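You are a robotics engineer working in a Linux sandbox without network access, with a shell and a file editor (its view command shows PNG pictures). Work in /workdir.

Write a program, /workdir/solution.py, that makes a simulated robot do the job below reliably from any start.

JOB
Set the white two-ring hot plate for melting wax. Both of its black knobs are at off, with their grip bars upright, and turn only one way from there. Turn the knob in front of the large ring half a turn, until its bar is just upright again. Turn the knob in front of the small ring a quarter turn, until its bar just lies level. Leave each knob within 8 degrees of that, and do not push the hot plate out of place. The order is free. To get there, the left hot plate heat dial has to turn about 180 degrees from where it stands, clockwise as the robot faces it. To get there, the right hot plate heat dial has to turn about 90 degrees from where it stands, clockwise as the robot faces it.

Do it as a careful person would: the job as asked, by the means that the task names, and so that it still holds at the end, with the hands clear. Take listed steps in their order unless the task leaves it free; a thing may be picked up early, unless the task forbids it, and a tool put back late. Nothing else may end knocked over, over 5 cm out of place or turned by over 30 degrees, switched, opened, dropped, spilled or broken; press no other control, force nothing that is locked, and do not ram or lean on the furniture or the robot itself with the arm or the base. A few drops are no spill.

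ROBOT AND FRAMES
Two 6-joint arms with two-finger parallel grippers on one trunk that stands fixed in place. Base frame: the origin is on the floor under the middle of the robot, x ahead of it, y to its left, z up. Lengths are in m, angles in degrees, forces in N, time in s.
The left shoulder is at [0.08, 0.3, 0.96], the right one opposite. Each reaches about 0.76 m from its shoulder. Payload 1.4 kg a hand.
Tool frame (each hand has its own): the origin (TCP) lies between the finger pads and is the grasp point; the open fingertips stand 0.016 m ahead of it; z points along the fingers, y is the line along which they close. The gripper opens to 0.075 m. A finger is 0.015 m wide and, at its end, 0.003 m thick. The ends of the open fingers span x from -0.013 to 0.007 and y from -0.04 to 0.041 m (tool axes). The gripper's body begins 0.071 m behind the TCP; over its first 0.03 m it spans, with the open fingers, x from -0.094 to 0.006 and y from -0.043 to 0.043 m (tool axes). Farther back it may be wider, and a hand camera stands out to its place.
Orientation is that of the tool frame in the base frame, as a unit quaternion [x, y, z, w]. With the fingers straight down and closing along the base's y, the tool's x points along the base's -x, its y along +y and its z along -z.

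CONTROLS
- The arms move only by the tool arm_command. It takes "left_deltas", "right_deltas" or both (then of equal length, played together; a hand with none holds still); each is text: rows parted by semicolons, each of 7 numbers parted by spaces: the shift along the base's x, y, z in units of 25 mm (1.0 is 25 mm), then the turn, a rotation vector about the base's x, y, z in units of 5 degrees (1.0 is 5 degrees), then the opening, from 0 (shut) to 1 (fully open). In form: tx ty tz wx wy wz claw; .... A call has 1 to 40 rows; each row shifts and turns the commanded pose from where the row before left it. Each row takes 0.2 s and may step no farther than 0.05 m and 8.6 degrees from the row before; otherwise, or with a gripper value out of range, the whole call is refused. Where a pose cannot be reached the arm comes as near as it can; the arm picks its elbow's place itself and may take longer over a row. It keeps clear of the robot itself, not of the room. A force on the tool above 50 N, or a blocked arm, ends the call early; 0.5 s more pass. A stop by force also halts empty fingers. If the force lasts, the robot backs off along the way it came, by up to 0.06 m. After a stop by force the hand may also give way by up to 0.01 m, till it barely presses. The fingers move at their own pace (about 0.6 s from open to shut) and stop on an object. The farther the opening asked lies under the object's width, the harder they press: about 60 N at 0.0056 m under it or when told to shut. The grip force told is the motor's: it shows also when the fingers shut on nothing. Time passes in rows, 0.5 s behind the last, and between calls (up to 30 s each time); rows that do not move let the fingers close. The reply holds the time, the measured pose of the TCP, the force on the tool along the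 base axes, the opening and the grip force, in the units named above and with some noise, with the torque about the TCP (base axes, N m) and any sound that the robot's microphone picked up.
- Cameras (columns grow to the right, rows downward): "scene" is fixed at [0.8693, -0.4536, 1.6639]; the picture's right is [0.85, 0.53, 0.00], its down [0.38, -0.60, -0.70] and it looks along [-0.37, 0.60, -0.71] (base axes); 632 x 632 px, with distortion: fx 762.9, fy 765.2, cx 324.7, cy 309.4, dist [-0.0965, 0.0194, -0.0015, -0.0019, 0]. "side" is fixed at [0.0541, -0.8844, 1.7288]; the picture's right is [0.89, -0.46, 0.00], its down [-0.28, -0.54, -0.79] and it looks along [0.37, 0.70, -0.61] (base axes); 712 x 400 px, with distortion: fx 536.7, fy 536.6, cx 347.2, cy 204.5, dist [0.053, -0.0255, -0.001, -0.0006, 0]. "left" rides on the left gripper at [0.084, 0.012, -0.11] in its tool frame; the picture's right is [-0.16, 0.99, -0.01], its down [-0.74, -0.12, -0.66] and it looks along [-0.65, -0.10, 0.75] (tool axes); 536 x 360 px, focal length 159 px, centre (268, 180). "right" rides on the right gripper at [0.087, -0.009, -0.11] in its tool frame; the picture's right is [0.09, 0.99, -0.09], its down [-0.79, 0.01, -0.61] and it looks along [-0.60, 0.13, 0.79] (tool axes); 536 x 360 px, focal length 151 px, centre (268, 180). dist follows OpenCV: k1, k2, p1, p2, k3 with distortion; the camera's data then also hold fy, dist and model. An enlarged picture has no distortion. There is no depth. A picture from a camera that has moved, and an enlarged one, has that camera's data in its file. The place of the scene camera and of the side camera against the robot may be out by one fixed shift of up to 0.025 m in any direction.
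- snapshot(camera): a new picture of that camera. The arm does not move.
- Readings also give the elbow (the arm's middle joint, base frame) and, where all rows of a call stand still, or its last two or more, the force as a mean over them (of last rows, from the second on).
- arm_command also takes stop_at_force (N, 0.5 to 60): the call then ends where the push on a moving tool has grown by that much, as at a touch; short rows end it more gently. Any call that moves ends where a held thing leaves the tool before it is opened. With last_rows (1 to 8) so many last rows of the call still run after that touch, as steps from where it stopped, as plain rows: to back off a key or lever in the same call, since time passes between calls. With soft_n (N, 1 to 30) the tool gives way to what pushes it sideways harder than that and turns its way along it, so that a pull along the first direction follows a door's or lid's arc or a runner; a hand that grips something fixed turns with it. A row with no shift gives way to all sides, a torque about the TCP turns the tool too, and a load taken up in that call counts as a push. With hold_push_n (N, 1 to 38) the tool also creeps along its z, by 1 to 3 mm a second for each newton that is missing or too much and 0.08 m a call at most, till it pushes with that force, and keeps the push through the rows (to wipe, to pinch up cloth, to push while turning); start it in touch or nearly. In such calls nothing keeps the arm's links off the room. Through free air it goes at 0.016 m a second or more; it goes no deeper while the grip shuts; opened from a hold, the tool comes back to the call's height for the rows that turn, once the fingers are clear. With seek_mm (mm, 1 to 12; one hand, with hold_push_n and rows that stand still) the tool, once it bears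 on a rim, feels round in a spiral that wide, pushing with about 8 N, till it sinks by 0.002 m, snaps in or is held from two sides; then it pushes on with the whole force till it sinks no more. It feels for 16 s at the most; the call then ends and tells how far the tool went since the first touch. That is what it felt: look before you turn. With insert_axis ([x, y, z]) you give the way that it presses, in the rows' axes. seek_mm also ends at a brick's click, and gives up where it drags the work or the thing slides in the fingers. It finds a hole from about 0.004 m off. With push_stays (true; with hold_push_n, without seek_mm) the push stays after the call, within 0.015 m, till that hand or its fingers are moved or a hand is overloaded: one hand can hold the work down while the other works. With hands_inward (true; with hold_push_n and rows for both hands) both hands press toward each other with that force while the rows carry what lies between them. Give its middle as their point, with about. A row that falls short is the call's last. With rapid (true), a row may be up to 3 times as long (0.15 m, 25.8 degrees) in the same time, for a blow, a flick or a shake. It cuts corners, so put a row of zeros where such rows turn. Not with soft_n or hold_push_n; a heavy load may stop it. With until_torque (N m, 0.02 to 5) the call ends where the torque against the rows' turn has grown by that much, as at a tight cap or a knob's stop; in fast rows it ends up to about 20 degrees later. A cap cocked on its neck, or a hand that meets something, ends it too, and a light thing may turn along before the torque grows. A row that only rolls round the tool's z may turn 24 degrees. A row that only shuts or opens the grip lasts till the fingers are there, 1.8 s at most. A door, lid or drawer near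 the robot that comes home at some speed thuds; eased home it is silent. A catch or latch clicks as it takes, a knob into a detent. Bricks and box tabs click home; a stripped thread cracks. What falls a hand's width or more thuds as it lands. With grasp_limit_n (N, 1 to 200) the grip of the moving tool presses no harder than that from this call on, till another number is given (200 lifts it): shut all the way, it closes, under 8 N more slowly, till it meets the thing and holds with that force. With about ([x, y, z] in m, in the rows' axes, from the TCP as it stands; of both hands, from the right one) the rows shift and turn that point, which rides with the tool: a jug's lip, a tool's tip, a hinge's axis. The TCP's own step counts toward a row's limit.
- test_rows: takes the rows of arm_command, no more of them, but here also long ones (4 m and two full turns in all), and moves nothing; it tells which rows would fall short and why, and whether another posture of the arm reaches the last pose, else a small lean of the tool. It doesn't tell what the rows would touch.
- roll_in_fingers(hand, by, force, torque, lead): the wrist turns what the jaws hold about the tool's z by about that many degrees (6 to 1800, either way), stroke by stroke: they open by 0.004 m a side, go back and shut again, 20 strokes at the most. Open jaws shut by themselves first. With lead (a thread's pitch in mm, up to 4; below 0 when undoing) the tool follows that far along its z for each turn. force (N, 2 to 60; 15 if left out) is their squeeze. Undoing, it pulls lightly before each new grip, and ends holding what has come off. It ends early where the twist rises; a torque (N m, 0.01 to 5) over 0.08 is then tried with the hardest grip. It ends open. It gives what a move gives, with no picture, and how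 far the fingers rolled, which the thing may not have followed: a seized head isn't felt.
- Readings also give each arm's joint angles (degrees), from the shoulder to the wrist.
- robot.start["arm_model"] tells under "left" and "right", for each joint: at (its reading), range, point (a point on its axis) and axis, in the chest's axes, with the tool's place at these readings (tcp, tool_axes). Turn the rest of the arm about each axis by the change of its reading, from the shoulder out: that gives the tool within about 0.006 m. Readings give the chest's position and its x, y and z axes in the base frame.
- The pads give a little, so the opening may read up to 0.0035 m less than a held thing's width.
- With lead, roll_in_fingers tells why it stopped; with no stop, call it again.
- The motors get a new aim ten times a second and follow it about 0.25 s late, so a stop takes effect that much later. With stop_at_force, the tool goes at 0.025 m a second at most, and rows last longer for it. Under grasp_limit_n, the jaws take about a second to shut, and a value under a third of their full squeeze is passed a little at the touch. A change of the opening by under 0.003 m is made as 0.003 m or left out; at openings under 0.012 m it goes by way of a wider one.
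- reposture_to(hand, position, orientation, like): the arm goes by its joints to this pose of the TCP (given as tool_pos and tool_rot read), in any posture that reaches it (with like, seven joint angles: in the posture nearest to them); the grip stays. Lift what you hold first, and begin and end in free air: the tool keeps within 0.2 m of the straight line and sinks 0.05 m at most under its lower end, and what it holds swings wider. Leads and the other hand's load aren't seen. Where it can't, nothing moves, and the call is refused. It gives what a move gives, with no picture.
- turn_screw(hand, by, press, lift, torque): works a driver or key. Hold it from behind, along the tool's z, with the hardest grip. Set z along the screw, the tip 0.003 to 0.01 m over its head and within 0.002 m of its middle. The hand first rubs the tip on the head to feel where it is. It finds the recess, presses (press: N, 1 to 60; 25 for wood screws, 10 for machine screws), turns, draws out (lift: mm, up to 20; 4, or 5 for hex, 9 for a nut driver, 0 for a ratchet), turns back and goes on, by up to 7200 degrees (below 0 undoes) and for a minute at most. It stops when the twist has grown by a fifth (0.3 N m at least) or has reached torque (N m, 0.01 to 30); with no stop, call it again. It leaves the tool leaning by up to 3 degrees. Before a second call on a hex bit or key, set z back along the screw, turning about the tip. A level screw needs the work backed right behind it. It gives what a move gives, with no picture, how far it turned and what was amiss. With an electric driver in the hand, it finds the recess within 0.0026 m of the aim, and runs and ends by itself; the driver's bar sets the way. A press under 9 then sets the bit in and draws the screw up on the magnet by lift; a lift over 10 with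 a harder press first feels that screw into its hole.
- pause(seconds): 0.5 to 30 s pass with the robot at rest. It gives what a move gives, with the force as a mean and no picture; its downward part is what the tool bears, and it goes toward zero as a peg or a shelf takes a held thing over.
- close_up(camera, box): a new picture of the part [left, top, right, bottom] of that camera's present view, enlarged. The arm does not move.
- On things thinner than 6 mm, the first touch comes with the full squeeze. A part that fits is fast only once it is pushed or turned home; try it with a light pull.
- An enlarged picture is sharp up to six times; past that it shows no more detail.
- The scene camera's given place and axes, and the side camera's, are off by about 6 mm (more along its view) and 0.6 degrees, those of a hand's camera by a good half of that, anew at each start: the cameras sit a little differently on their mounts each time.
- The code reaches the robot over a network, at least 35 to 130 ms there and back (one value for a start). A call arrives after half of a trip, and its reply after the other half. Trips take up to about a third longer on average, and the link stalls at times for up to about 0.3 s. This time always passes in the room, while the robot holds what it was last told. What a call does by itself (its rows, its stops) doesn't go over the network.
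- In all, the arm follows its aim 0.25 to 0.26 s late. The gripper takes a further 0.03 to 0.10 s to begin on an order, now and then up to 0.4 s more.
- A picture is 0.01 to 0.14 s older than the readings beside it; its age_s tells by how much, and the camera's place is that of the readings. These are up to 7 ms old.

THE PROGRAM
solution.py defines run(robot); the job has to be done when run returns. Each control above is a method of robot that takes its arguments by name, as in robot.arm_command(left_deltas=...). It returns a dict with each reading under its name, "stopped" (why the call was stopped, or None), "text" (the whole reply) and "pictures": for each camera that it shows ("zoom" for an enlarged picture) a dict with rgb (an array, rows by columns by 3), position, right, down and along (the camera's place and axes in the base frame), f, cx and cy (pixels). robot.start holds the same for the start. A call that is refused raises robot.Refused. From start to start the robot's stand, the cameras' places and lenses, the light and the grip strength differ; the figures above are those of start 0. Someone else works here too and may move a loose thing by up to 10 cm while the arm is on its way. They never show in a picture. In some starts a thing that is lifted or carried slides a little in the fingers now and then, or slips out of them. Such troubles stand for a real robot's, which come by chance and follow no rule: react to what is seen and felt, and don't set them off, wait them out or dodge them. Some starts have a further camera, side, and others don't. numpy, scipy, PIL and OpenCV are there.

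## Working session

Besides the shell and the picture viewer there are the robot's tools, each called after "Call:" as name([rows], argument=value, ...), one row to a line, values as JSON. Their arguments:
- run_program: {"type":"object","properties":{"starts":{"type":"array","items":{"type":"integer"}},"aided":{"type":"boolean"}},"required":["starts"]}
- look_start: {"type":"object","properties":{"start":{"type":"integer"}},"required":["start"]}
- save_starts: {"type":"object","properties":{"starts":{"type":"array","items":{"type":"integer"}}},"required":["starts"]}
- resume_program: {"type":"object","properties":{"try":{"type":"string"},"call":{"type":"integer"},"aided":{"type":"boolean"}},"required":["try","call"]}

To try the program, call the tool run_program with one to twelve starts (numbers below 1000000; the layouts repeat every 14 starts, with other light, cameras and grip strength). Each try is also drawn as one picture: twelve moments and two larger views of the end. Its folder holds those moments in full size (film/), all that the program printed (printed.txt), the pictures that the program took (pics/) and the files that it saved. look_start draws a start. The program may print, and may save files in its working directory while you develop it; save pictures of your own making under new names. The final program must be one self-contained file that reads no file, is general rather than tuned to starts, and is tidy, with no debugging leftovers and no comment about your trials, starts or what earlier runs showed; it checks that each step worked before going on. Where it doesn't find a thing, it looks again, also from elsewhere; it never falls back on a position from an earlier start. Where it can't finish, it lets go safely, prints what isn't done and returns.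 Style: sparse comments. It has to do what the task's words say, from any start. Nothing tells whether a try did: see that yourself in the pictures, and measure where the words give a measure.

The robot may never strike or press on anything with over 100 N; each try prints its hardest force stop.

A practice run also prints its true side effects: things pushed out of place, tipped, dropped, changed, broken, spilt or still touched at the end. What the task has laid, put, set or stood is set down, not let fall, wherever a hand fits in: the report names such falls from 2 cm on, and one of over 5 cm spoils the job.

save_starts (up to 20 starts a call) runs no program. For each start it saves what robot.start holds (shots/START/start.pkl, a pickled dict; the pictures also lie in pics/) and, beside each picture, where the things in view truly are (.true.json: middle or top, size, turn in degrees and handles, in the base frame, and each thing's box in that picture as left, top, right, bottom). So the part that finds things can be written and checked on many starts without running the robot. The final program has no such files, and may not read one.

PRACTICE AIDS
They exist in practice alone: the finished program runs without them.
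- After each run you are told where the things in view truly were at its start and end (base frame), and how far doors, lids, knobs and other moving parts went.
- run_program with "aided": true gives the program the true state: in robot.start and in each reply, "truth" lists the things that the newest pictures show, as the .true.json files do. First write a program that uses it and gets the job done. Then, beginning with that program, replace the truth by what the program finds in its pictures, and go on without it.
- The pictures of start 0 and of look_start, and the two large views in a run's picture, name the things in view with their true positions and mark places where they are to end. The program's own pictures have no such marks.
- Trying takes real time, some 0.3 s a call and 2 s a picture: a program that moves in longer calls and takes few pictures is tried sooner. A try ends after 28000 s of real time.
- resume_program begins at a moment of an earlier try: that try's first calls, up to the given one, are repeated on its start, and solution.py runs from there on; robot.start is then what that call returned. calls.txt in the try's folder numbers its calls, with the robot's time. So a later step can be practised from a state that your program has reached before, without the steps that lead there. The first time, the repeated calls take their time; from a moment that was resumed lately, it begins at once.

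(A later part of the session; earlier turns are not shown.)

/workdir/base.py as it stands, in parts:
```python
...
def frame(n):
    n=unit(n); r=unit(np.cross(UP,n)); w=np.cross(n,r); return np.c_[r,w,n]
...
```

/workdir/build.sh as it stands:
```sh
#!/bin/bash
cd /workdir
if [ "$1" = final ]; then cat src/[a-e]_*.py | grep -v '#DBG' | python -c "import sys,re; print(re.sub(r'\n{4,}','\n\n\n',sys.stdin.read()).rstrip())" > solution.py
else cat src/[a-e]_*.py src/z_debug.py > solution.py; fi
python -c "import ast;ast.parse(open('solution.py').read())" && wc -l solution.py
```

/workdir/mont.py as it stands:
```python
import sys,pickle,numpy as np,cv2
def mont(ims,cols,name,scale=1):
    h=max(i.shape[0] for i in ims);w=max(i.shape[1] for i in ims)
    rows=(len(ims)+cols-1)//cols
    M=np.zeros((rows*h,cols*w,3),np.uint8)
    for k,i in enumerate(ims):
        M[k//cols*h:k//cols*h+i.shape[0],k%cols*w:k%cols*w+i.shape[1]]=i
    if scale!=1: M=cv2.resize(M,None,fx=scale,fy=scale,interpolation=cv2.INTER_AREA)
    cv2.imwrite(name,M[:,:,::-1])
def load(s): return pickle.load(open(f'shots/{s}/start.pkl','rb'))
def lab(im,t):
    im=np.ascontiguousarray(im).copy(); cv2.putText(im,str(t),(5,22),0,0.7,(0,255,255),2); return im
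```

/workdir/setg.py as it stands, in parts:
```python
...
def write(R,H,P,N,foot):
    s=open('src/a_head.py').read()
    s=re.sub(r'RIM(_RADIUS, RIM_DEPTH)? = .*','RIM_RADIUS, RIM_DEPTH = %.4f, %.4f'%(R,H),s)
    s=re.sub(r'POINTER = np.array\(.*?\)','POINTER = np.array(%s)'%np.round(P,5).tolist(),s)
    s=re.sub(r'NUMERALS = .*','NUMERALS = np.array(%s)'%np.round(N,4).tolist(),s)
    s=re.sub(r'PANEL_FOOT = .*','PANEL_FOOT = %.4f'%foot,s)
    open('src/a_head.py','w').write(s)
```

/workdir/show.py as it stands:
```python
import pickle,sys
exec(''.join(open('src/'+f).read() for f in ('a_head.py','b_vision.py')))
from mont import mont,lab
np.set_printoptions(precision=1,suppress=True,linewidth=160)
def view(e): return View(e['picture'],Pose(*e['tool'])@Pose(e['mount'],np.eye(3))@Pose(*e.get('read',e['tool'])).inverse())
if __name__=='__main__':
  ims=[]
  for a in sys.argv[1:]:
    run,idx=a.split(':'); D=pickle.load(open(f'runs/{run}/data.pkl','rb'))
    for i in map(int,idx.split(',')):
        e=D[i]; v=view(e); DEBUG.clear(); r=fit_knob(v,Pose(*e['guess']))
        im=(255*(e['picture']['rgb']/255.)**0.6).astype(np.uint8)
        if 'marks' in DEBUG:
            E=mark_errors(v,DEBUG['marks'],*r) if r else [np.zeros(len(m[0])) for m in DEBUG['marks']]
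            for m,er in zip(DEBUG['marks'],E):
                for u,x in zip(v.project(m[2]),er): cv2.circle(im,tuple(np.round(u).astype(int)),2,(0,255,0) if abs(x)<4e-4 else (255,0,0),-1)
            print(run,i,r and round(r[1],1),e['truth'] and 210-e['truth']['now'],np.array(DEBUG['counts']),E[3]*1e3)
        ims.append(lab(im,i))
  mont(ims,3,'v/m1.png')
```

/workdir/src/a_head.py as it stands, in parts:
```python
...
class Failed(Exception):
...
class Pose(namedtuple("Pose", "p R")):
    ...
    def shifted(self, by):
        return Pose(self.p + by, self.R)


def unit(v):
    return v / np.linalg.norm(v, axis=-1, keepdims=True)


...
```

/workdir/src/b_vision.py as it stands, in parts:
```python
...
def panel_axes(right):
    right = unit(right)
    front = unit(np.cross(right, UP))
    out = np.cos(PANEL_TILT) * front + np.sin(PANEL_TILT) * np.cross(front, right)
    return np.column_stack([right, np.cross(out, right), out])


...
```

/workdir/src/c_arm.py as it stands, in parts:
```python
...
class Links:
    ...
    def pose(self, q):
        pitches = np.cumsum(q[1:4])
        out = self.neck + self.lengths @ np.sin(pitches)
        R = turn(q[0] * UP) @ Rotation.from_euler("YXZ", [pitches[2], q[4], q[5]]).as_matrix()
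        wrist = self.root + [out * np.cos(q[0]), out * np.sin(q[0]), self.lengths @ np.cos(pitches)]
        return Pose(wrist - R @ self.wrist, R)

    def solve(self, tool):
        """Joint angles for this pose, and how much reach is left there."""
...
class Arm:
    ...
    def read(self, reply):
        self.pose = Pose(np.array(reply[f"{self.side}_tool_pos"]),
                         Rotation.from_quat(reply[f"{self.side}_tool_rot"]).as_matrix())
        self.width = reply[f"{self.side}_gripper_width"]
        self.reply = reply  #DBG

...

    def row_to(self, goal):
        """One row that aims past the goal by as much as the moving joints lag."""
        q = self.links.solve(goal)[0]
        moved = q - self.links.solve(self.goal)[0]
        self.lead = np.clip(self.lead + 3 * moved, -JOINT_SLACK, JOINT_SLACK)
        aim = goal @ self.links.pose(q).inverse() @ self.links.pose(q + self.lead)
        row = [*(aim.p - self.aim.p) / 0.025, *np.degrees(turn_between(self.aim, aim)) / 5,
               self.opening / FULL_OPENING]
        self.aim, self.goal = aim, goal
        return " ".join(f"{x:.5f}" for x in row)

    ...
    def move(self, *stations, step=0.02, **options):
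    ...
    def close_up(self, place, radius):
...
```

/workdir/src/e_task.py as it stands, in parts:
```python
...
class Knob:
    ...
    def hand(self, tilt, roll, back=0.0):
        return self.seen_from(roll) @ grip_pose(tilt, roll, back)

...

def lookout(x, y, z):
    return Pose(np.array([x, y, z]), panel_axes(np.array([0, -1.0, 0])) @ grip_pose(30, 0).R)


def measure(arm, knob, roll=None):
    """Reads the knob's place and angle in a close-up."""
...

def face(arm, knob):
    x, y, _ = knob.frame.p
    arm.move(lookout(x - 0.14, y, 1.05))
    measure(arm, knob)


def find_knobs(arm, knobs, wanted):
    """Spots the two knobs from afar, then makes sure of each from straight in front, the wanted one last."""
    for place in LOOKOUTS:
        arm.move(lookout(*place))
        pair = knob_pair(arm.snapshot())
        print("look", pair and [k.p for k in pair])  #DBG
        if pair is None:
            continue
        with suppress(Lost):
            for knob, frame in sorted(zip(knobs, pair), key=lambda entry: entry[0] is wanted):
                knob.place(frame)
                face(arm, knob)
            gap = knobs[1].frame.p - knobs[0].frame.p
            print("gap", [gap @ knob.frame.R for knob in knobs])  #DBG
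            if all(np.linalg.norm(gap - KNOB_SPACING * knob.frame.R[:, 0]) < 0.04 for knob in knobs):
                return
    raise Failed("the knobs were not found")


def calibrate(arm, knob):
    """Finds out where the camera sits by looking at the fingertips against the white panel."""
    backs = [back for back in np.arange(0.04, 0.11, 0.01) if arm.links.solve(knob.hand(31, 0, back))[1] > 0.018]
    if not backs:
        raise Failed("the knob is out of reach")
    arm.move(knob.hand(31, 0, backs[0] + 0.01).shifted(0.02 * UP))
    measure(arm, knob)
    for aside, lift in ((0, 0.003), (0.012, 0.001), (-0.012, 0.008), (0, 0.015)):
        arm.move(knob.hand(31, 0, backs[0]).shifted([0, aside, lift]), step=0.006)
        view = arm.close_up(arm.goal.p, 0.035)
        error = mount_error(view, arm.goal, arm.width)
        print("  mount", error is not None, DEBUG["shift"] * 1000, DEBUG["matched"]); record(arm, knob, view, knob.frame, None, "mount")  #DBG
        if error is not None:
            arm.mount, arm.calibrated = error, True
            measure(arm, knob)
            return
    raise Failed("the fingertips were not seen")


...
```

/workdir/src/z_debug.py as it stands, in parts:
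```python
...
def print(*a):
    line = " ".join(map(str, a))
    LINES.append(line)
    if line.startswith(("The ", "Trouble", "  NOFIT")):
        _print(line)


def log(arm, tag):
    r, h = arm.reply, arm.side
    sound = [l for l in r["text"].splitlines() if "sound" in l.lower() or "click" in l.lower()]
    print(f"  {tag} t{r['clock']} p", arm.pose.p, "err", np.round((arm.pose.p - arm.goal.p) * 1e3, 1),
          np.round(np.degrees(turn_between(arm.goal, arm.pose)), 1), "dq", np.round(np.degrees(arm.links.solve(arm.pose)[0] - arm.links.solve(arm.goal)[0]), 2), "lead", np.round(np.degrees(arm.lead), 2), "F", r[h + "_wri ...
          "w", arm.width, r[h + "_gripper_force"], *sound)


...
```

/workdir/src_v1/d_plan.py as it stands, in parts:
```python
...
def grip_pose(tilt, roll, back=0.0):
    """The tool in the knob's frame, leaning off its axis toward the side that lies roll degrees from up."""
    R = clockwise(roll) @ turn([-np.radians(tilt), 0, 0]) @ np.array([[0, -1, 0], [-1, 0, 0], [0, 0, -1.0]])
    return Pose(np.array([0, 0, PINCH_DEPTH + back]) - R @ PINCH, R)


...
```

Call:
run_program(starts=[48,56,42], aided=true)

```text
start 48: the program ran to its end; ended at 156 s after 102 calls; force stops 0; side effects: none; picture: runs/013_start48/film.png
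truly, at the start (base frame, m): left hot plate heat dial middle [0.653, 0.402, 0.95], turned to 210.0 degrees (shut 210.0, open 0.0); right hot plate heat dial middle [0.674, 0.173, 0.95], turned to 210.0 degrees (shut 210.0, open 0.0); kettle switch middle [0.449, -0.476, 0.929], turned to -0.0 degrees (shut 0.0, open 14.0); kettle base plug middle [0.448, 0.572, 1.057], turned 5.0 degrees; kettle base cord middle [0.448, 0.519, 0.938]; kettle base middle [0.47, 0.333, 0.918], turned -85.0 degrees; kettle middle [0.543, -0.443, 1.005], turned -85.0 degrees; kettle lid middle [0.541, -0.415, 1.106], turned to -0.0 degrees (shut 0.0, open 82.0); trivet middle [0.465, 0.016, 0.916], turned -139.0 degrees; scallop shell middle [0.697, -0.306, 0.916], turned -81.0 degrees; cockle shell middle [0.695, -0.374, 0.917], turned -69.0 degrees; kitchen scale tare button middle [0.667, -0.119, 0.926], slid to -0.0 (shut 0.0, open 0.002); whelk shell middle [0.701, -0.426, 0.921], turned 70.0 degrees; left glassware cupboard door middle [0.412, -0.186, 0.488], turned to 0.0 degrees (shut 0.0, open 94.0); top craft drawer unit drawer middle [0.566, 0.294, 0.773], slid to 0.0 (shut 0.0, open 0.475)
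truly, at the end (base frame, m): left hot plate heat dial middle [0.653, 0.402, 0.95], turned to 29.1 degrees (shut 210.0, open 0.0); right hot plate heat dial middle [0.674, 0.173, 0.95], turned to 118.9 degrees (shut 210.0, open 0.0); kettle base middle [0.47, 0.333, 0.918], turned -85.0 degrees; kettle switch middle [0.449, -0.476, 0.929], turned to -0.0 degrees (shut 0.0, open 14.0); trivet middle [0.465, 0.016, 0.916], turned -139.0 degrees; kettle middle [0.543, -0.443, 1.005], turned -85.0 degrees; kettle base cord middle [0.448, 0.519, 0.938]; kettle lid middle [0.541, -0.415, 1.106], turned to -0.0 degrees (shut 0.0, open 82.0); kettle base plug middle [0.448, 0.572, 1.057], turned 5.0 degrees; top craft drawer unit drawer middle [0.566, 0.294, 0.773], slid to 0.0 (shut 0.0, open 0.475); scallop shell middle [0.697, -0.306, 0.916], turned -81.0 degrees; cockle shell middle [0.695, -0.374, 0.917], turned -69.0 degrees; wax pouring pitcher middle [0.822, 0.166, 1.055], turned -85.0 degrees; kitchen scale tare button middle [0.667, -0.119, 0.926], slid to -0.0 (shut 0.0, open 0.002); hot plate middle [0.804, 0.301, 0.949], turned -85.0 degrees; whelk shell middle [0.701, -0.426, 0.921], turned 70.0 degrees
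truly, parts that move: left hot plate heat dial turns from 210 (shut) to 0 (open) degrees: 210 at the start, 29.1 to 210 on the way, 29.1 at the end; right hot plate heat dial turns from 210 (shut) to 0 (open) degrees: 210 at the start, 118.9 to 210 on the way, 118.9 at the end; kettle switch turns from 0 (shut) to 14 (open) degrees: -0 at the start, -0 to -0 on the way, -0 at the end; kettle lid turns from 0 (shut) to 82 (open) degrees: -0 at the start, -0 to -0 on the way, -0 at the end; kitchen scale tare button slides from 0 (shut) to 2 (open) mm: -0 at the start, -0 to -0 on the way, -0 at the end; left glassware cupboard door turns from 0 (shut) to 94 (open) degrees: 0 at the start, 0 to 0 on the way, 0 at the end; top craft drawer unit drawer slides from 0 (shut) to 475 (open) mm: 0 at the start, 0 to 0 on the way, 0 at the end; second craft drawer unit drawer slides from 0 (shut) to 475 (open) mm: 0 at the start, 0 to 0 on the way, 0 at the end
The left knob is turned by 181 degrees.
The right knob is turned by 91 degrees.

start 56: the program ran to its end; ended at 88 s after 48 calls; force stops 0; side effects: none; picture: runs/013_start56/film.png
truly, at the start (base frame, m): left hot plate heat dial middle [0.756, 0.195, 0.955], turned to 210.0 degrees (shut 210.0, open 0.0); right hot plate heat dial middle [0.732, -0.033, 0.955], turned to 210.0 degrees (shut 210.0, open 0.0); trivet middle [0.499, -0.165, 0.92], turned -135.0 degrees; kettle base cord middle [0.578, 0.35, 0.942]; kettle base middle [0.563, 0.163, 0.923], turned -96.0 degrees; kettle base plug middle [0.588, 0.402, 1.061], turned -6.0 degrees; kettle middle [0.481, -0.612, 1.009], turned -96.0 degrees; kitchen scale tare button middle [0.667, -0.318, 0.93], slid to -0.0 (shut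 0.0, open 0.002); kettle lid middle [0.485, -0.584, 1.11], turned to -0.0 degrees (shut 0.0, open 82.0); left glassware cupboard door middle [0.404, -0.334, 0.492], turned to 0.0 degrees (shut 0.0, open 94.0); top craft drawer unit drawer middle [0.649, 0.106, 0.777], slid to 0.0 (shut 0.0, open 0.475); cockle shell middle [0.649, -0.576, 0.923], turned -80.0 degrees
truly, at the end (base frame, m): left hot plate heat dial middle [0.756, 0.195, 0.955], turned to 210.0 degrees (shut 210.0, open 0.0); right hot plate heat dial middle [0.732, -0.033, 0.955], turned to 210.0 degrees (shut 210.0, open 0.0); kettle base middle [0.563, 0.163, 0.923], turned -96.0 degrees; trivet middle [0.499, -0.165, 0.92], turned -135.0 degrees; kettle base plug middle [0.588, 0.402, 1.061], turned -6.0 degrees; kettle base cord middle [0.578, 0.35, 0.942]; kettle middle [0.481, -0.612, 1.009], turned -96.0 degrees; kitchen scale tare button middle [0.667, -0.318, 0.93], slid to -0.0 (shut 0.0, open 0.002); kettle lid middle [0.485, -0.584, 1.11], turned to -0.0 degrees (shut 0.0, open 82.0); left glassware cupboard door middle [0.404, -0.334, 0.492], turned to 0.0 degrees (shut 0.0, open 94.0); top craft drawer unit drawer middle [0.649, 0.106, 0.777], slid to 0.0 (shut 0.0, open 0.475); scallop shell middle [0.663, -0.513, 0.921], turned -92.0 degrees; cockle shell middle [0.649, -0.576, 0.923], turned -80.0 degrees
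truly, parts that move: left hot plate heat dial turns from 210 (shut) to 0 (open) degrees: 210 at the start, 210 to 210 on the way, 210 at the end; right hot plate heat dial turns from 210 (shut) to 0 (open) degrees: 210 at the start, 210 to 210 on the way, 210 at the end; kitchen scale tare button slides from 0 (shut) to 2 (open) mm: -0 at the start, -0 to -0 on the way, -0 at the end; kettle lid turns from 0 (shut) to 82 (open) degrees: -0 at the start, -0 to -0 on the way, -0 at the end; left glassware cupboard door turns from 0 (shut) to 94 (open) degrees: 0 at the start, 0 to 0 on the way, 0 at the end; top craft drawer unit drawer slides from 0 (shut) to 475 (open) mm: 0 at the start, 0 to 0 on the way, 0 at the end; second craft drawer unit drawer slides from 0 (shut) to 475 (open) mm: 0 at the start, 0 to 0 on the way, 0 at the end
Trouble with the left knob: the left arm fell short (out of reach).
Trouble with the left knob: the left arm fell short (out of reach).
Trouble with the left knob: the left arm fell short (out of reach).
Trouble with the left knob: the left arm fell short (out of reach).
The left knob is not set.
Trouble with the right knob: the left arm fell short (out of reach).
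Trouble with the right knob: the left arm fell short (out of reach).
Trouble with the right knob: the left arm fell short (out of reach).
Trouble with the right knob: the left arm fell short (out of reach).
The right knob is not set.

start 42: the program ran to its end; ended at 90 s after 48 calls; force stops 0; side effects: none; picture: runs/013_start42/film.png
truly, at the start (base frame, m): left hot plate heat dial middle [0.756, 0.195, 0.955], turned to 210.0 degrees (shut 210.0, open 0.0); right hot plate heat dial middle [0.732, -0.033, 0.955], turned to 210.0 degrees (shut 210.0, open 0.0); trivet middle [0.499, -0.165, 0.92], turned -135.0 degrees; kettle base cord middle [0.578, 0.35, 0.942]; kettle base middle [0.563, 0.163, 0.923], turned -96.0 degrees; kettle base plug middle [0.588, 0.402, 1.061], turned -6.0 degrees; kettle middle [0.481, -0.612, 1.009], turned -96.0 degrees; kitchen scale tare button middle [0.667, -0.318, 0.93], slid to -0.0 (shut 0.0, open 0.002); kettle lid middle [0.485, -0.584, 1.11], turned to -0.0 degrees (shut 0.0, open 82.0); left glassware cupboard door middle [0.404, -0.334, 0.492], turned to 0.0 degrees (shut 0.0, open 94.0); top craft drawer unit drawer middle [0.649, 0.106, 0.777], slid to 0.0 (shut 0.0, open 0.475); scallop shell middle [0.663, -0.513, 0.921], turned -92.0 degrees
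truly, at the end (base frame, m): left hot plate heat dial middle [0.756, 0.195, 0.955], turned to 210.0 degrees (shut 210.0, open 0.0); right hot plate heat dial middle [0.732, -0.033, 0.955], turned to 210.0 degrees (shut 210.0, open 0.0); kettle base middle [0.563, 0.163, 0.923], turned -96.0 degrees; trivet middle [0.499, -0.165, 0.92], turned -135.0 degrees; kettle base plug middle [0.588, 0.402, 1.061], turned -6.0 degrees; kettle base cord middle [0.578, 0.35, 0.942]; kettle middle [0.481, -0.612, 1.009], turned -96.0 degrees; kitchen scale tare button middle [0.667, -0.318, 0.93], slid to -0.0 (shut 0.0, open 0.002); kettle lid middle [0.485, -0.584, 1.11], turned to -0.0 degrees (shut 0.0, open 82.0); left glassware cupboard door middle [0.404, -0.334, 0.492], turned to 0.0 degrees (shut 0.0, open 94.0); top craft drawer unit drawer middle [0.649, 0.106, 0.777], slid to 0.0 (shut 0.0, open 0.475); scallop shell middle [0.663, -0.513, 0.921], turned -92.0 degrees
truly, parts that move: left hot plate heat dial turns from 210 (shut) to 0 (open) degrees: 210 at the start, 210 to 210 on the way, 210 at the end; right hot plate heat dial turns from 210 (shut) to 0 (open) degrees: 210 at the start, 210 to 210 on the way, 210 at the end; kitchen scale tare button slides from 0 (shut) to 2 (open) mm: -0 at the start, -0 to -0 on the way, -0 at the end; kettle lid turns from 0 (shut) to 82 (open) degrees: -0 at the start, -0 to -0 on the way, -0 at the end; left glassware cupboard door turns from 0 (shut) to 94 (open) degrees: 0 at the start, 0 to 0 on the way, 0 at the end; top craft drawer unit drawer slides from 0 (shut) to 475 (open) mm: 0 at the start, 0 to 0 on the way, 0 at the end; second craft drawer unit drawer slides from 0 (shut) to 475 (open) mm: 0 at the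 start, 0 to 0 on the way, 0 at the end
Trouble with the left knob: the left arm fell short (out of reach).
Trouble with the left knob: the left arm fell short (out of reach).
Trouble with the left knob: the left arm fell short (out of reach).
Trouble with the left knob: the left arm fell short (out of reach).
The left knob is not set.
Trouble with the right knob: the left arm fell short (out of reach).
Trouble with the right knob: the left arm fell short (out of reach).
Trouble with the right knob: the left arm fell short (out of reach).
Trouble with the right knob: the left arm fell short (out of reach).
The right knob is not set.
```

```bash
cd /workdir && cat > ed.py <<'E'
def sub(path, old, new):
    s=open(path).read(); assert s.count(old)==1,(path,old[:60],s.count(old)); open(path,'w').write(s.replace(old,new))
def between(path, a, b, new):
    s=open(path).read(); i=s.index(a); j=s.index(b,i) if b else len(s); open(path,'w').write(s[:i]+new+s[j:])
H,V,A,P,T,Z=('src/'+f+'.py' for f in 'a_head b_vision c_arm d_plan e_task z_debug'.split())
E
python - <<'E'
from ed import *
sub(A,'''    def row_to(self''','''    def within_reach(self, pose, way):
        """The pose, drawn back along this way as far as the arm's length demands."""
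        for by in np.arange(0, 0.15, 0.005):
            if self.links.solve(pose.shifted(by * way))[1] > 0.022:
                return pose.shifted(by * way)
        raise Failed("it is out of reach")

    def row_to(self''')
between(T,'def face(','def find_knobs','''def face(arm, knob):
    x, y, _ = knob.frame.p
    arm.move(arm.within_reach(lookout(x - 0.14, y, 1.04, tilt=22), unit((arm.links.root - knob.frame.p) * [1, 1, 0])))
    measure(arm, knob)


''')
sub(T,'''def lookout(x, y, z):
    return Pose(np.array([x, y, z]), panel_axes(np.array([0, -1.0, 0])) @ grip_pose(30, 0).R)''','''def lookout(x, y, z, tilt=30):
    return Pose(np.array([x, y, z]), panel_axes(np.array([0, -1.0, 0])) @ grip_pose(tilt, 0).R)''')
between(T,'    backs = [back','        view = arm.close_up(arm.goal.p','''    def go(shift, step):
        arm.move(arm.within_reach(knob.hand(31, 0, 0.04).shifted(shift), knob.frame.R[:, 2]), step=step)

    go([-0.01, 0, 0.02], 0.02)
    measure(arm, knob)
    for aside, lift in ((0, 0.003), (0.012, 0.001), (-0.012, 0.008), (0, 0.015)):
        go([0, aside, lift], 0.006)
''')
E
./build.sh; grep -v "^  move\|^  fingers" runs/013_start48/log.txt | cut -c1-170 | head -40; tail -1 runs/013_start48/log.txt
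```

```text
760 solution.py
look [array([0.6866, 0.4026, 0.9773]), array([0.6866, 0.1727, 0.9849])]
  SEEN 0 right roll None angle 0.7 moved [  2.4 -13.4  -9. ] [ 6.1  5.4 -1. ] pinch [-14.3  64.6 134.3] (25, 23, 31, 5)
  SEEN 1 left roll None angle 0.6 moved [ -5.3 -11.6  16. ] [ 6.3  5.4 -3.4] pinch [ -6.9  68.5 110.7] (22, 23, 30, 4)
gap [array([ 0.2388,  0.011 , -0.003 ]), array([ 0.239 ,  0.001 , -0.0026])]
  SEEN 2 left roll None angle -0.3 moved [ 0.7 -1.8  2.6] [-1.8  0.3 -0.2] pinch [-1.8 20.  55. ] (43, 23, 30, 8)
  mount True [-2.183  -0.0441 -0.4977] [1. 1.]
  SEEN 4 left roll None angle 0.0 moved [2.6 1.3 1. ] [-0.4 -0.4 -0.1] pinch [-2.4  1.3 44.8] (37, 23, 31, 8)
plan left Plan(merit=0.01987802807121471, tilt=34, first=-25, last=40, back=0.025)
  SEEN 5 left roll None angle -0.4 moved [-0.5  1.  -2.8] [1.4 0.6 0.5] pinch [-1.  25.5 70.5] (39, 23, 30, 6)
plan left Plan(merit=0.01987802807121471, tilt=34, first=-25, last=40, back=0.025)
  SEEN 6 left roll None angle -0.4 moved [ 0.7 -2.3  1.3] [-0.9 -0.3 -0.1] pinch [-0.7  6.8 29.7] (42, 23, 30, 8)
plan left Plan(merit=0.01987802807121471, tilt=34, first=-25, last=40, back=0.025)
  SEEN 7 left roll 40 angle 0.1 moved [ 1.8 -1.5  3.8] [-0.5  0.3  0.4] pinch [-1.9  1.3 26.7] (42, 23, 20, 6)
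  SEEN 8 left roll -25 angle -1.0 moved [-5.  -1.7 -2.4] [ 0.2 -0.  -0.9] pinch [ 5.   1.9 32.9] (43, 23, 20, 8)
LINED 0.025 1
  SEEN 9 left roll -25.0 angle -0.0 moved [ 2.2 -0.  -0.3] [ 0.1 -0.5 -0.1] pinch [-2.1  0.  15.8] (44, 23, 21, 6)
LINED 0.01 1
  SEEN 10 left roll -25.0 angle 0.0 moved [ 1.1 -0.6 -0.4] [ 0.2 -0.  -0.1] pinch [-1.1  0.7 10.9] (42, 23, 21, 6)
LINED 0.005 1
  SEEN 11 left roll -25.0 angle -0.1 moved [-1.4 -1.2 -0.2] [-0.2  0.3  0.1] pinch [1.4 1.2 5.7] (42, 23, 20, 6)
LINED 0.0 1
  SEEN 12 left roll 40.0 angle 68.7 moved [0.3 0.6 0. ] [0.6 0.7 1. ] pinch [-0.4 -0.5  5.5] (42, 23, 23, 6)
STROKE left asked 65.0 got 69.7 -> 68.7
  SEEN 13 left roll -25.0 angle 69.4 moved [-0.8  1.9  1.2] [-0.6 -0.6 -1.2] pinch [ 1.  -2.1 14.3] (39, 23, 21, 6)
LINED 0.01 1
  SEEN 14 left roll -25.0 angle 69.5 moved [ 0.6 -0.9 -0.8] [ 0.  -0.2  0.2] pinch [-0.5  0.9 11.3] (40, 23, 20, 6)
LINED 0.005 1
  SEEN 15 left roll -25.0 angle 69.5 moved [-0.7 -1.4  0.1] [0.3 0.4 0.2] pinch [0.6 1.4 5.4] (42, 23, 20, 6)
LINED 0.0 1
  SEEN 16 left roll 40.0 angle 139.2 moved [-0.2 -0.4 -0.2] [0.2 0.1 1.5] pinch [0.2 0.5 5.7] (40, 23, 22, 6)
STROKE left asked 65.0 got 70.5 -> 139.2
  SEEN 17 left roll -20.410511242869404 angle 139.9 moved [0.2 1.2 0.4] [-0.5 -0.6 -1.6] pinch [-0.  -1.3 15.1] (40, 23, 22, 6)
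LINED 0.01 1
  SEEN 18 left roll -20.410511242869404 angle 139.6 moved [ 0.1  0.8 -0.4] [0.4 0.  0.1] pinch [-0.1 -0.7 10.9] (40, 23, 23, 6)
LINED 0.005 1
  SEEN 19 left roll -20.410511242869404 angle 139.7 moved [-0.9 -0.5 -0.4] [ 0.1 -0.   0. ] pinch [0.9 0.5 5.9] (42, 23, 22, 6)
LINED 0.0 1
  SEEN 20 left roll 20.410511242869404 angle 180.7 moved [ 0.4 -1.2 -0.5] [-0.5  0.1  0.3] pinch [-0.4  1.2  6.1] (39, 23, 22, 8)
STROKE left asked 40.8 got 41.5 -> 180.7
  SEEN 21 left roll 0 angle 181.2 moved [-2.1  2.4 -1. ] [-0.   0.2  0. ] pinch [ 2.1 -2.4 31.5] (41, 23, 30, 8)
keys ['stopped', 'text', '4.58 times; it has an f, cx and cy of its own', 'truth', 'pictures']
```

Call:
run_program(starts=[56,42], aided=true)

```text
start 56: the program ran to its end; ended at 270 s after 209 calls; force stops 0; side effects: none; picture: runs/014_start56/film.png
truly, at the start (base frame, m): left hot plate heat dial middle [0.756, 0.195, 0.955], turned to 210.0 degrees (shut 210.0, open 0.0); right hot plate heat dial middle [0.732, -0.033, 0.955], turned to 210.0 degrees (shut 210.0, open 0.0); trivet middle [0.499, -0.165, 0.92], turned -135.0 degrees; kettle base cord middle [0.578, 0.35, 0.942]; kettle base middle [0.563, 0.163, 0.923], turned -96.0 degrees; kettle base plug middle [0.588, 0.402, 1.061], turned -6.0 degrees; kettle middle [0.481, -0.612, 1.009], turned -96.0 degrees; kitchen scale tare button middle [0.667, -0.318, 0.93], slid to -0.0 (shut 0.0, open 0.002); kettle lid middle [0.485, -0.584, 1.11], turned to -0.0 degrees (shut 0.0, open 82.0); left glassware cupboard door middle [0.404, -0.334, 0.492], turned to 0.0 degrees (shut 0.0, open 94.0); top craft drawer unit drawer middle [0.649, 0.106, 0.777], slid to 0.0 (shut 0.0, open 0.475); cockle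 shell middle [0.649, -0.576, 0.923], turned -80.0 degrees
truly, at the end (base frame, m): left hot plate heat dial middle [0.756, 0.195, 0.955], turned to 27.5 degrees (shut 210.0, open 0.0); right hot plate heat dial middle [0.732, -0.033, 0.955], turned to 118.0 degrees (shut 210.0, open 0.0); trivet middle [0.499, -0.165, 0.92], turned -135.0 degrees; kettle base middle [0.563, 0.163, 0.923], turned -96.0 degrees; kettle base plug middle [0.588, 0.402, 1.061], turned -6.0 degrees; kettle base cord middle [0.578, 0.35, 0.942]; kitchen scale tare button middle [0.667, -0.318, 0.93], slid to -0.0 (shut 0.0, open 0.002); kettle lid middle [0.485, -0.584, 1.11], turned to -0.0 degrees (shut 0.0, open 82.0); kitchen scale middle [0.758, -0.272, 0.92], turned -96.0 degrees; kettle middle [0.481, -0.612, 1.009], turned -96.0 degrees; top craft drawer unit drawer middle [0.649, 0.106, 0.777], slid to 0.0 (shut 0.0, open 0.475); scallop shell middle [0.663, -0.513, 0.921], turned -92.0 degrees; cube of soft wax middle [0.784, -0.406, 0.924]
truly, parts that move: left hot plate heat dial turns from 210 (shut) to 0 (open) degrees: 210 at the start, 27.5 to 210 on the way, 27.5 at the end; right hot plate heat dial turns from 210 (shut) to 0 (open) degrees: 210 at the start, 110.3 to 210 on the way, 118 at the end; kitchen scale tare button slides from 0 (shut) to 2 (open) mm: -0 at the start, -0 to -0 on the way, -0 at the end; kettle lid turns from 0 (shut) to 82 (open) degrees: -0 at the start, -0 to -0 on the way, -0 at the end; left glassware cupboard door turns from 0 (shut) to 94 (open) degrees: 0 at the start, 0 to 0 on the way, 0 at the end; top craft drawer unit drawer slides from 0 (shut) to 475 (open) mm: 0 at the start, 0 to 0 on the way, 0 at the end; second craft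 drawer unit drawer slides from 0 (shut) to 475 (open) mm: 0 at the start, 0 to 0 on the way, 0 at the end; desk fan speed dial turns from 0 (shut) to 120 (open) degrees: 0 at the start, 0 to 0 on the way, 0 at the end
The left knob is turned by 182 degrees.
The right knob is turned by 92 degrees.

start 42: the program ran to its end; ended at 375 s after 279 calls; force stops 0; side effects: none; picture: runs/014_start42/film.png
truly, at the start (base frame, m): left hot plate heat dial middle [0.756, 0.195, 0.955], turned to 210.0 degrees (shut 210.0, open 0.0); right hot plate heat dial middle [0.732, -0.033, 0.955], turned to 210.0 degrees (shut 210.0, open 0.0); trivet middle [0.499, -0.165, 0.92], turned -135.0 degrees; kettle base cord middle [0.578, 0.35, 0.942]; kettle base middle [0.563, 0.163, 0.923], turned -96.0 degrees; kettle base plug middle [0.588, 0.402, 1.061], turned -6.0 degrees; kettle middle [0.481, -0.612, 1.009], turned -96.0 degrees; kitchen scale tare button middle [0.667, -0.318, 0.93], slid to -0.0 (shut 0.0, open 0.002); kettle lid middle [0.485, -0.584, 1.11], turned to -0.0 degrees (shut 0.0, open 82.0); left glassware cupboard door middle [0.404, -0.334, 0.492], turned to 0.0 degrees (shut 0.0, open 94.0); top craft drawer unit drawer middle [0.649, 0.106, 0.777], slid to 0.0 (shut 0.0, open 0.475); scallop shell middle [0.663, -0.513, 0.921], turned -92.0 degrees
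truly, at the end (base frame, m): left hot plate heat dial middle [0.756, 0.195, 0.955], turned to 40.5 degrees (shut 210.0, open 0.0); right hot plate heat dial middle [0.732, -0.033, 0.955], turned to 120.8 degrees (shut 210.0, open 0.0); trivet middle [0.499, -0.165, 0.92], turned -135.0 degrees; kettle base middle [0.562, 0.164, 0.923], turned -96.0 degrees; kettle base plug middle [0.588, 0.402, 1.061], turned -6.0 degrees; kettle base cord middle [0.578, 0.35, 0.942]; kitchen scale tare button middle [0.667, -0.318, 0.93], slid to -0.0 (shut 0.0, open 0.002); kettle lid middle [0.485, -0.584, 1.11], turned to -0.0 degrees (shut 0.0, open 82.0); kitchen scale middle [0.758, -0.272, 0.92], turned -96.0 degrees; kettle middle [0.481, -0.612, 1.009], turned -96.0 degrees; top craft drawer unit drawer middle [0.649, 0.106, 0.777], slid to 0.0 (shut 0.0, open 0.475); scallop shell middle [0.663, -0.513, 0.921], turned -92.0 degrees; cube of soft wax middle [0.784, -0.406, 0.924]
truly, parts that move: left hot plate heat dial turns from 210 (shut) to 0 (open) degrees: 210 at the start, 40.5 to 210 on the way, 40.5 at the end; right hot plate heat dial turns from 210 (shut) to 0 (open) degrees: 210 at the start, 120.8 to 210 on the way, 120.8 at the end; kitchen scale tare button slides from 0 (shut) to 2 (open) mm: -0 at the start, -0 to -0 on the way, -0 at the end; kettle lid turns from 0 (shut) to 82 (open) degrees: -0 at the start, -0 to -0 on the way, -0 at the end; left glassware cupboard door turns from 0 (shut) to 94 (open) degrees: 0 at the start, 0 to 0 on the way, 0 at the end; top craft drawer unit drawer slides from 0 (shut) to 475 (open) mm: 0 at the start, 0 to 0 on the way, 0 at the end; second craft drawer unit drawer slides from 0 (shut) to 475 (open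) mm: 0 at the start, 0 to 0 on the way, 0 at the end; desk fan speed dial turns from 0 (shut) to 120 (open) degrees: 0 at the start, 0 to 0 on the way, 0 at the end
Trouble with the left knob: the fingers could not be lined up with the knob.
  NOFIT 52 (22, 2, 17, 5)
  NOFIT 53 (23, 0, 17, 5)
Trouble with the left knob: the knob was lost from sight.
Trouble with the left knob: the fingers could not be lined up with the knob.
  NOFIT 81 (44, 14, 31, 2)
  NOFIT 85 (23, 7, 16, 5)
  NOFIT 86 (22, 7, 18, 5)
Trouble with the left knob: the knob was lost from sight.
The left knob is not set.
The right knob is turned by 90 degrees.
```

```bash
cd /workdir && grep -n "^plan\|STROKE\|NOFIT\|Trouble\|mount" runs/014_start42/log.txt | cut -c1-120 | head -50; n=$(grep -n Trouble runs/014_start42/log.txt | head -1 | cut -d: -f1); sed -n "$((n-34)),${n}p" runs/014_start42/log.txt | sed 's/ F \[/ F[/; s/left roll//' | cut -c1-235
```

```text
12:  mount True [-6.9761  2.245  -0.4084] [1. 1.]
14:plan left Plan(merit=0.001993306796769928, tilt=20, first=45, last=80, back=0.01)
17:plan left Plan(merit=0.0017156947434932783, tilt=20, first=50, last=80, back=0.01)
20:plan left Plan(merit=0.0015457951764607162, tilt=19, first=50, last=80, back=0.01)
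43:STROKE left asked 30.0 got 26.6 -> 27.5
64:STROKE left asked 30.0 got 30.0 -> 57.5
85:STROKE left asked 30.0 got 31.4 -> 88.9
109:STROKE left asked 30.0 got 27.1 -> 116.0
127:STROKE left asked 30.0 got 22.2 -> 138.1
161:Trouble with the left knob: the fingers could not be lined up with the knob.
170:plan left Plan(merit=0.001993306796769928, tilt=20, first=45, last=80, back=0.01)
173:plan left Plan(merit=0.001993306796769928, tilt=20, first=45, last=80, back=0.01)
176:plan left Plan(merit=0.0017156947434932783, tilt=20, first=50, last=80, back=0.01)
178:  NOFIT 52 (22, 2, 17, 5)
179:  NOFIT 53 (23, 0, 17, 5)
183:Trouble with the left knob: the knob was lost from sight.
192:plan left Plan(merit=0.0029615431062422256, tilt=22, first=40, last=80, back=0.01)
195:plan left Plan(merit=0.0016552912208729858, tilt=20, first=50, last=80, back=0.01)
198:plan left Plan(merit=0.0015457951764607162, tilt=19, first=50, last=80, back=0.01)
236:STROKE left asked 30.0 got 27.5 -> 167.4
270:Trouble with the left knob: the fingers could not be lined up with the knob.
277:  NOFIT 81 (44, 14, 31, 2)
280:plan left Plan(merit=0.001993306796769928, tilt=20, first=45, last=80, back=0.01)
283:plan left Plan(merit=0.001752580773414344, tilt=20, first=45, last=80, back=0.01)
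286:plan left Plan(merit=0.0015457951764607162, tilt=19, first=50, last=80, back=0.01)
288:  NOFIT 85 (23, 7, 16, 5)
289:  NOFIT 86 (22, 7, 18, 5)
293:Trouble with the left knob: the knob was lost from sight.
310:  mount True [-4.932  -0.4604  5.6893] [0.84 0.92]
312:plan right Plan(merit=0.004102238155256215, tilt=31, first=55, last=80, back=0.01)
315:plan right Plan(merit=0.004486110660162252, tilt=32, first=55, last=80, back=0.01)
318:plan right Plan(merit=0.00467991436433937, tilt=30, first=50, last=80, back=0.01)
338:STROKE right asked 30.0 got 28.6 -> 29.0
353:STROKE right asked 30.0 got 29.6 -> 58.6
368:STROKE right asked 30.0 got 29.9 -> 88.5
STROKE left asked 30.0 got 22.2 -> 138.1
  move t123.4 p [0.7421 0.2051 0.945 ] err [-0.1  0.3 -6.9] [0.  0.2 0.2] dq [-0.    0.37  0.73 -0.9  -0.14 -0.1 ] lead [ 0.23 -0.77 -0.44  0.3   0.23 -0.44] F[0.4, -0.8, -3.0] [0.04, -0.05, 0.04] w 0.0476 0.1
  move t124.5 p [0.7421 0.2051 0.9449] err [-0.1  0.3 -7. ] [0.  0.2 0.2] dq [-0.    0.37  0.75 -0.92 -0.14 -0.1 ] lead [ 0.23 -0.77 -0.44  0.3   0.23 -0.44] F[0.6, -0.3, -2.2] [0.01, -0.01, -0.01] w 0.0476 0.1
  SEEN 38  50.0 angle 138.7 moved [1.6 5.7 0.4] [-0.6  0.7 -0.1] pinch [-1.8 -5.8 15. ] (25, 23, 10, 5)
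LINED 0.01 1
  move t126.2 p [0.7473 0.2011 0.9534] err [-0.3 -1.1 -3.4] [-0.2  0.2 -0.2] dq [-0.04  0.    0.58 -0.39  0.23 -0.22] lead [-0.23  0.77 -0.44  0.3  -0.23 -0.44] F[-5.0, 1.8, -0.4] [-0.01, -0.02, -0.03] w 0.0476 0.2
  SEEN 39  50.0 angle 138.6 moved [ 2.8 -3.7 -2.7] [ 0.2  0.  -0.2] pinch [-2.9  3.7 13.2] (27, 23, 22, 6)
LINED 0.005 1
  move t128.4 p [0.7549 0.1985 0.9499] err [ 0.9 -0.1 -1.6] [-0.1 -0.  -0. ] dq [ 0.03  0.48 -0.6   0.11  0.1  -0.02] lead [-0.23  0.77 -0.44  0.3  -0.23 -0.01] F[-16.2, 5.2, -0.5] [-0.12, -0.09, -0.02] w 0.0476 0.1
  SEEN 40  50.0 angle 139.0 moved [-0.5 -0.3  2.9] [-0.3  0.1  0.1] pinch [0.5 0.3 2.6] (25, 23, 21, 6)
  nudge 0.20 -0.27 -1.9
  move t130.0 p [0.7525 0.1988 0.9441] err [ 0.8 -0.4 -7.7] [-0.1  0.3 -0.2] dq [ 0.05  0.63  0.22 -0.53  0.27 -0.08] lead [-0.23 -0.77  0.44 -0.3  -0.23 -0.11] F[9.5, -1.2, -0.6] [-0.06, 0.03, -0.01] w 0.0476 0.1
  SEEN 41  50.0 angle 138.8 moved [0.2 6.  0.9] [ 0.3 -0.3  0.3] pinch [-0.1 -5.9  4.1] (24, 23, 10, 4)
  nudge -1.08 -0.32 -2.5
  move t131.7 p [0.7502 0.1991 0.9498] err [-1.2  0.  -6.6] [0.1 0.7 0. ] dq [-0.02  0.18  0.58  0.01  0.   -0.11] lead [-0.23 -0.77  0.44 -0.3  -0.23 -0.25] F[7.5, -2.2, -1.1] [-0.03, 0.04, -0.02] w 0.0476 0.1
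  SEEN 42  50.0 angle 139.5 moved [ 0.9 -1.2 -3.7] [ 0.   0.1 -0.2] pinch [-0.9  0.1  9. ] (26, 23, 20, 6)
  nudge -0.16 0.43 2.2
  move t133.3 p [0.7551 0.1985 0.9554] err [ 1.   0.4 -0.3] [-0.1 -0.2  0.2] dq [ 0.03  0.45 -0.7   0.08 -0.13 -0.17] lead [ 0.04  0.77 -0.44  0.3   0.23 -0.12] F[-2.6, 0.1, 0.9] [-0.02, -0.01, 0.08] w 0.0476 0.0
  SEEN 43  50.0 angle 138.9 moved [-1.7 -6.1  2.1] [-0.4  0.  -0.1] pinch [1.5 6.1 4.1] (27, 23, 20, 6)
  nudge 1.27 -0.18 0.8
  move t135.0 p [0.7522 0.2002 0.9447] err [ 0.8  0.8 -7.2] [0.  0.1 0.1] dq [ 0.08  0.5   0.55 -0.9  -0.02 -0.03] lead [ 0.04  0.77 -0.44  0.3  -0.23 -0.12] F[4.1, -2.0, -0.3] [-0.05, 0.04, -0.04] w 0.0476 0.0
  SEEN 44  50.0 angle 138.2 moved [-1.   6.   2.7] [ 0.5  0.5 -0.4] pinch [ 1.5 -4.6  3.3] (22, 23, 10, 3)
  nudge -0.76 -0.67 -2.2
  move t136.6 p [0.7508 0.1997 0.9468] err [ 0.4 -0.8 -8.8] [ 0.1  0.8 -0. ] dq [-0.03  1.18 -0.95  0.64  0.07 -0.13] lead [-0.22 -0.77  0.44 -0.3  -0.23 -0.25] F[9.0, -2.9, -0.7] [0.01, 0.01, -0.06] w 0.0476 0.0
  SEEN 45  50.0 angle 139.4 moved [ 1.6  2.4 -1.8] [ 0.1 -0.3  0.4] pinch [-1.3 -3.3  7. ] (24, 23, 17, 4)
  nudge -0.73 0.26 -0.1
  move t138.2 p [0.7517 0.1982 0.9525] err [-0.4 -1.1 -5.2] [ 0.1  0.7 -0. ] dq [-0.09  0.68 -0.7   0.74  0.01 -0.16] lead [-0.22 -0.76  0.43 -0.3   0.23 -0.25] F[2.3, -0.3, -1.4] [0.0, 0.0, -0.02] w 0.0476 0.0
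  SEEN 46  50.0 angle 139.3 moved [ 0.1 -3.5 -2.1] [ 0.  -0.1  0.1] pinch [-0.4  2.9  7.8] (27, 23, 21, 6)
  nudge 0.45 0.36 2.2
  move t139.9 p [0.7542 0.1986 0.9544] err [ 0.7 -0.3 -0.8] [-0.1  0.1 -0. ] dq [ 0.01  0.55 -0.98  0.52  0.06 -0.1 ] lead [ 0.04  0.77 -0.44  0.3   0.23 -0.12] F[-11.0, 3.2, -0.6] [-0.03, -0.04, -0.02] w 0.0476 0.0
  SEEN 47  50.0 angle 138.9 moved [-2.1 -4.7  1.1] [-0.3  0.2 -0. ] pinch [2.  5.3 4.9] (28, 23, 20, 6)
  move t142.7 p [0.7257 0.1984 0.9652] err [ 0.2 -0.5 -5. ] [-0.1  0.4  0.1] dq [-0.04  0.56 -0.23  0.1  -0.08 -0.26] lead [-0.23 -0.77  0.44 -0.3  -0.23 -0.44] F[3.2, -0.1, 0.7] [0.04, 0.04, -0.06] w 0.0476 0.2
  move t144.6 p [0.6561 0.1966 1.0385] err [ 0.6 -2.3 -1.7] [-0.2 -0.3  0.1] dq [-0.24  0.24  0.22 -0.75 -0.27 -0.22] lead [-0.23 -0.77  0.44  0.3  -0.23 -0.44] F[11.3, -3.2, 2.3] [0.0, 0.01, -0.06] w 0.0476 0.0
  move t148.3 p [0.4213 0.2175 1.0919] err [ 1.3 -2.5  1.9] [-0.  -0.6  0.1] dq [-0.52  0.09 -0.18 -0.38 -0.54 -0.33] lead [ 0.23 -0.77  0.44  0.3   0.23 -0.44] F[3.3, -1.8, 2.0] [0.03, -0.04, 0.03] w 0.0476 0.1
Trouble with the left knob: the fingers could not be lined up with the knob.
```

```bash
cd /workdir && python show.py 014_start42:51,52,53,81,84,85
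```

```text
014_start42 51 139.6 139.7 [34 23 21  8] [ 0.  -0.   0.   0.2 -0.1  0.3  0.1  0.1]
014_start42 52 None 139.7 [22  2 17  5] [0. 0. 0. 0. 0. 0.]
014_start42 53 None 139.7 [23  0 17  5] [0. 0. 0. 0. 0. 0.]
014_start42 81 None 169.5 [44 14 31  2] [0. 0. 0. 0. 0. 0.]
014_start42 84 168.9 169.5 [31 23 21  8] [ 0.  -0.   0.   0.1 -0.1  0.3  0.1  0.1]
014_start42 85 None 169.5 [23  7 16  5] [0. 0. 0. 0. 0. 0.]
```

View /workdir/v/m1.png

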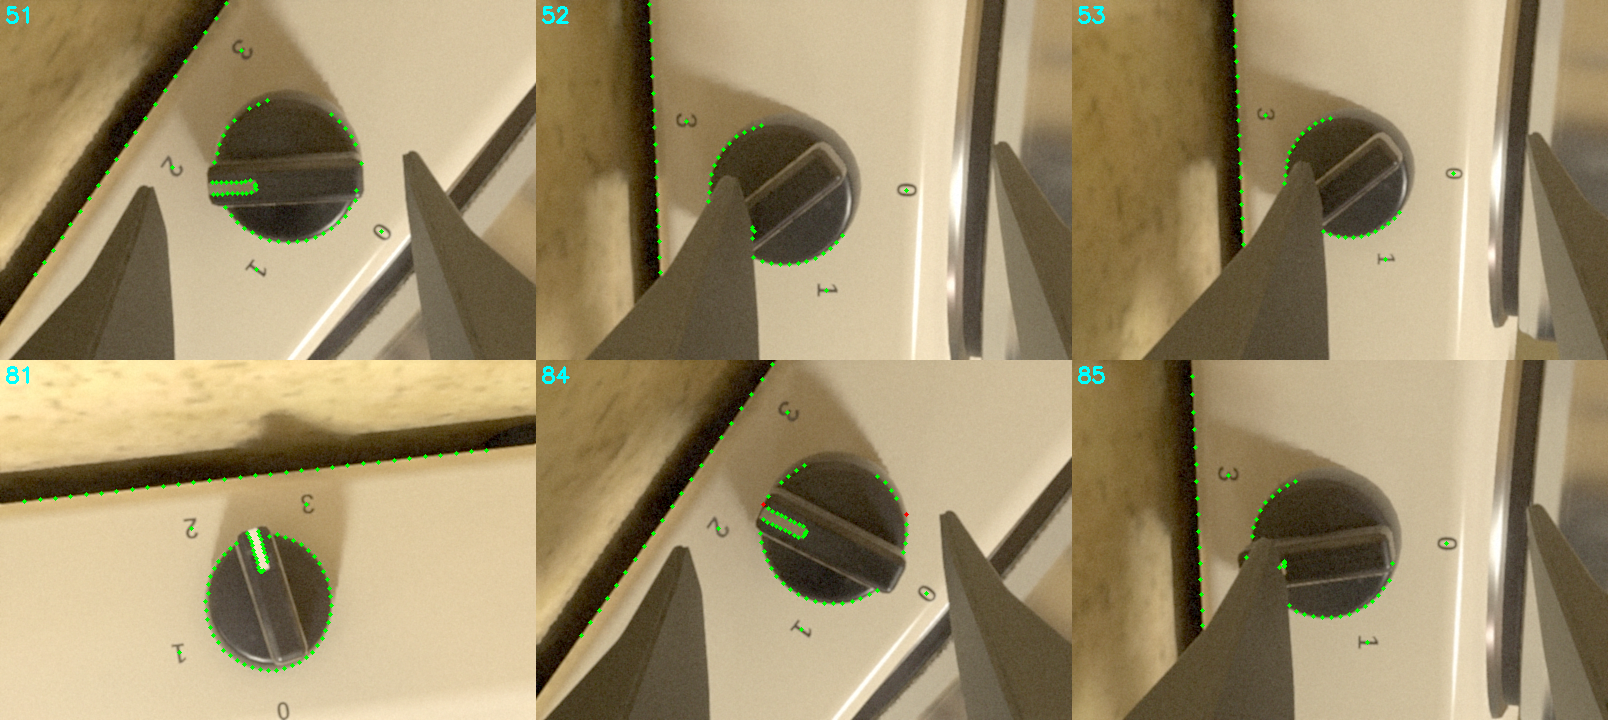

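```bash
cd /workdir && cat > t13.py <<'E'
import re,glob,sys,numpy as np
np.set_printoptions(precision=2,suppress=True,linewidth=200)
def parse(f):
    out=[]
    for l in open(f):
        if not l.startswith('  move'): continue
        g=re.findall(r'\[([^\]]*)\]',l)
        if len(g)<7: continue
        v=[np.array(x.replace(',',' ').split(),float) for x in g[:7]]
        w=float(re.search(r' w (\S+)',l).group(1))
        if w<0.04: continue
        out.append(dict(p=v[0],err=v[1],rot=v[2],dq=v[3],lead=v[4],F=v[5],t=float(re.search(r' t(\S+)',l).group(1))))
    return out
if __name__=='__main__':
  for f in sorted(sum((glob.glob(f'runs/{a}*/log.txt') for a in sys.argv[1:]),[])):
    D=parse(f)
    if not D: continue
    k=next((i for i,d in enumerate(D) if d['p'][1]<-0.15),len(D))
    for nm,E in (('L',D[:k]),('R',D[k:])):
        E=[d for d in E if d['p'][0]>0.52]
        if len(E)<15: continue
        lead=np.array([d['lead'] for d in E]); dq=np.array([d['dq'] for d in E]); lag=lead-dq; s=np.sign(lead); o=[]
        for j in range(6):
            a,b=(np.median(lag[s[:,j]==x,j]) for x in(1,-1)); o.append((a-b)/2)
        r=np.array([np.hypot(d['p'][0]-.06,abs(d['p'][1]-(.3 if nm=='L' else -.3)))-.02 for d in E])
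        z=lag[:,1]*r+lag[:,2]*(r-0.22)+lag[:,3]*0.2
        fw=(s[:,1]>0)&(s[:,2]<0); bw=(s[:,1]<0)&(s[:,2]>0)
        print(f[5:-8],nm,len(E),np.array(o),'r %.2f'%r.mean(),'z lag mm fw %.1f+-%.1f bw %.1f+-%.1f'%tuple(17.45*x for x in(np.median(z[fw]),z[fw].std(),np.median(z[bw]),z[bw].std())))
E
python t13.py 010 012 013_start48 014
```

```text
012_start42 L 44 [0.07 0.86 0.43 0.3  0.19 0.07] r 0.66 z lag mm fw 0.8+-3.1 bw -17.1+-5.1
012_start42 R 18 [0.16 0.99 0.7  0.66 0.25 0.33] r 0.67 z lag mm fw 7.2+-1.9 bw -8.2+-1.9
012_start44 L 31 [0.18 0.77 0.49 0.55 0.35 0.29] r 0.55 z lag mm fw 5.2+-1.8 bw -6.8+-2.5
012_start48 L 17 [0.19 0.78 0.48 0.45 0.3  0.35] r 0.57 z lag mm fw 5.1+-1.1 bw -8.7+-3.2
012_start52 L 36 [0.18 0.94 0.69 0.6  0.32 0.35] r 0.61 z lag mm fw 6.5+-1.4 bw -8.5+-2.0
012_start54 L 36 [0.16 0.9  0.47 0.39 0.27 0.28] r 0.59 z lag mm fw 5.1+-1.1 bw -8.7+-2.2
012_start56 L 57 [0.21 0.93 0.35 0.25 0.26 0.14] r 0.66 z lag mm fw 5.9+-2.3 bw -11.1+-5.4
012_start56 R 18 [0.15 0.96 0.66 0.34 0.31 0.39] r 0.67 z lag mm fw 7.2+-1.7 bw -7.9+-2.5
013_start48 L 41 [0.22 0.86 0.55 0.33 0.29 0.33] r 0.55 z lag mm fw 4.7+-1.3 bw -7.0+-2.7
014_start42 L 95 [0.2  0.89 0.58 0.41 0.29 0.26] r 0.65 z lag mm fw 4.7+-2.1 bw -11.5+-4.4
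014_start42 R 22 [0.18 0.98 0.61 0.65 0.32 0.27] r 0.66 z lag mm fw 6.5+-0.7 bw -10.4+-2.6
014_start56 L 57 [0.2  0.95 0.69 0.51 0.3  0.22] r 0.66 z lag mm fw 7.0+-2.0 bw -9.8+-4.1
014_start56 R 27 [0.18 0.79 0.32 0.38 0.33 0.24] r 0.66 z lag mm fw 7.3+-1.8 bw -9.5+-3.9
```

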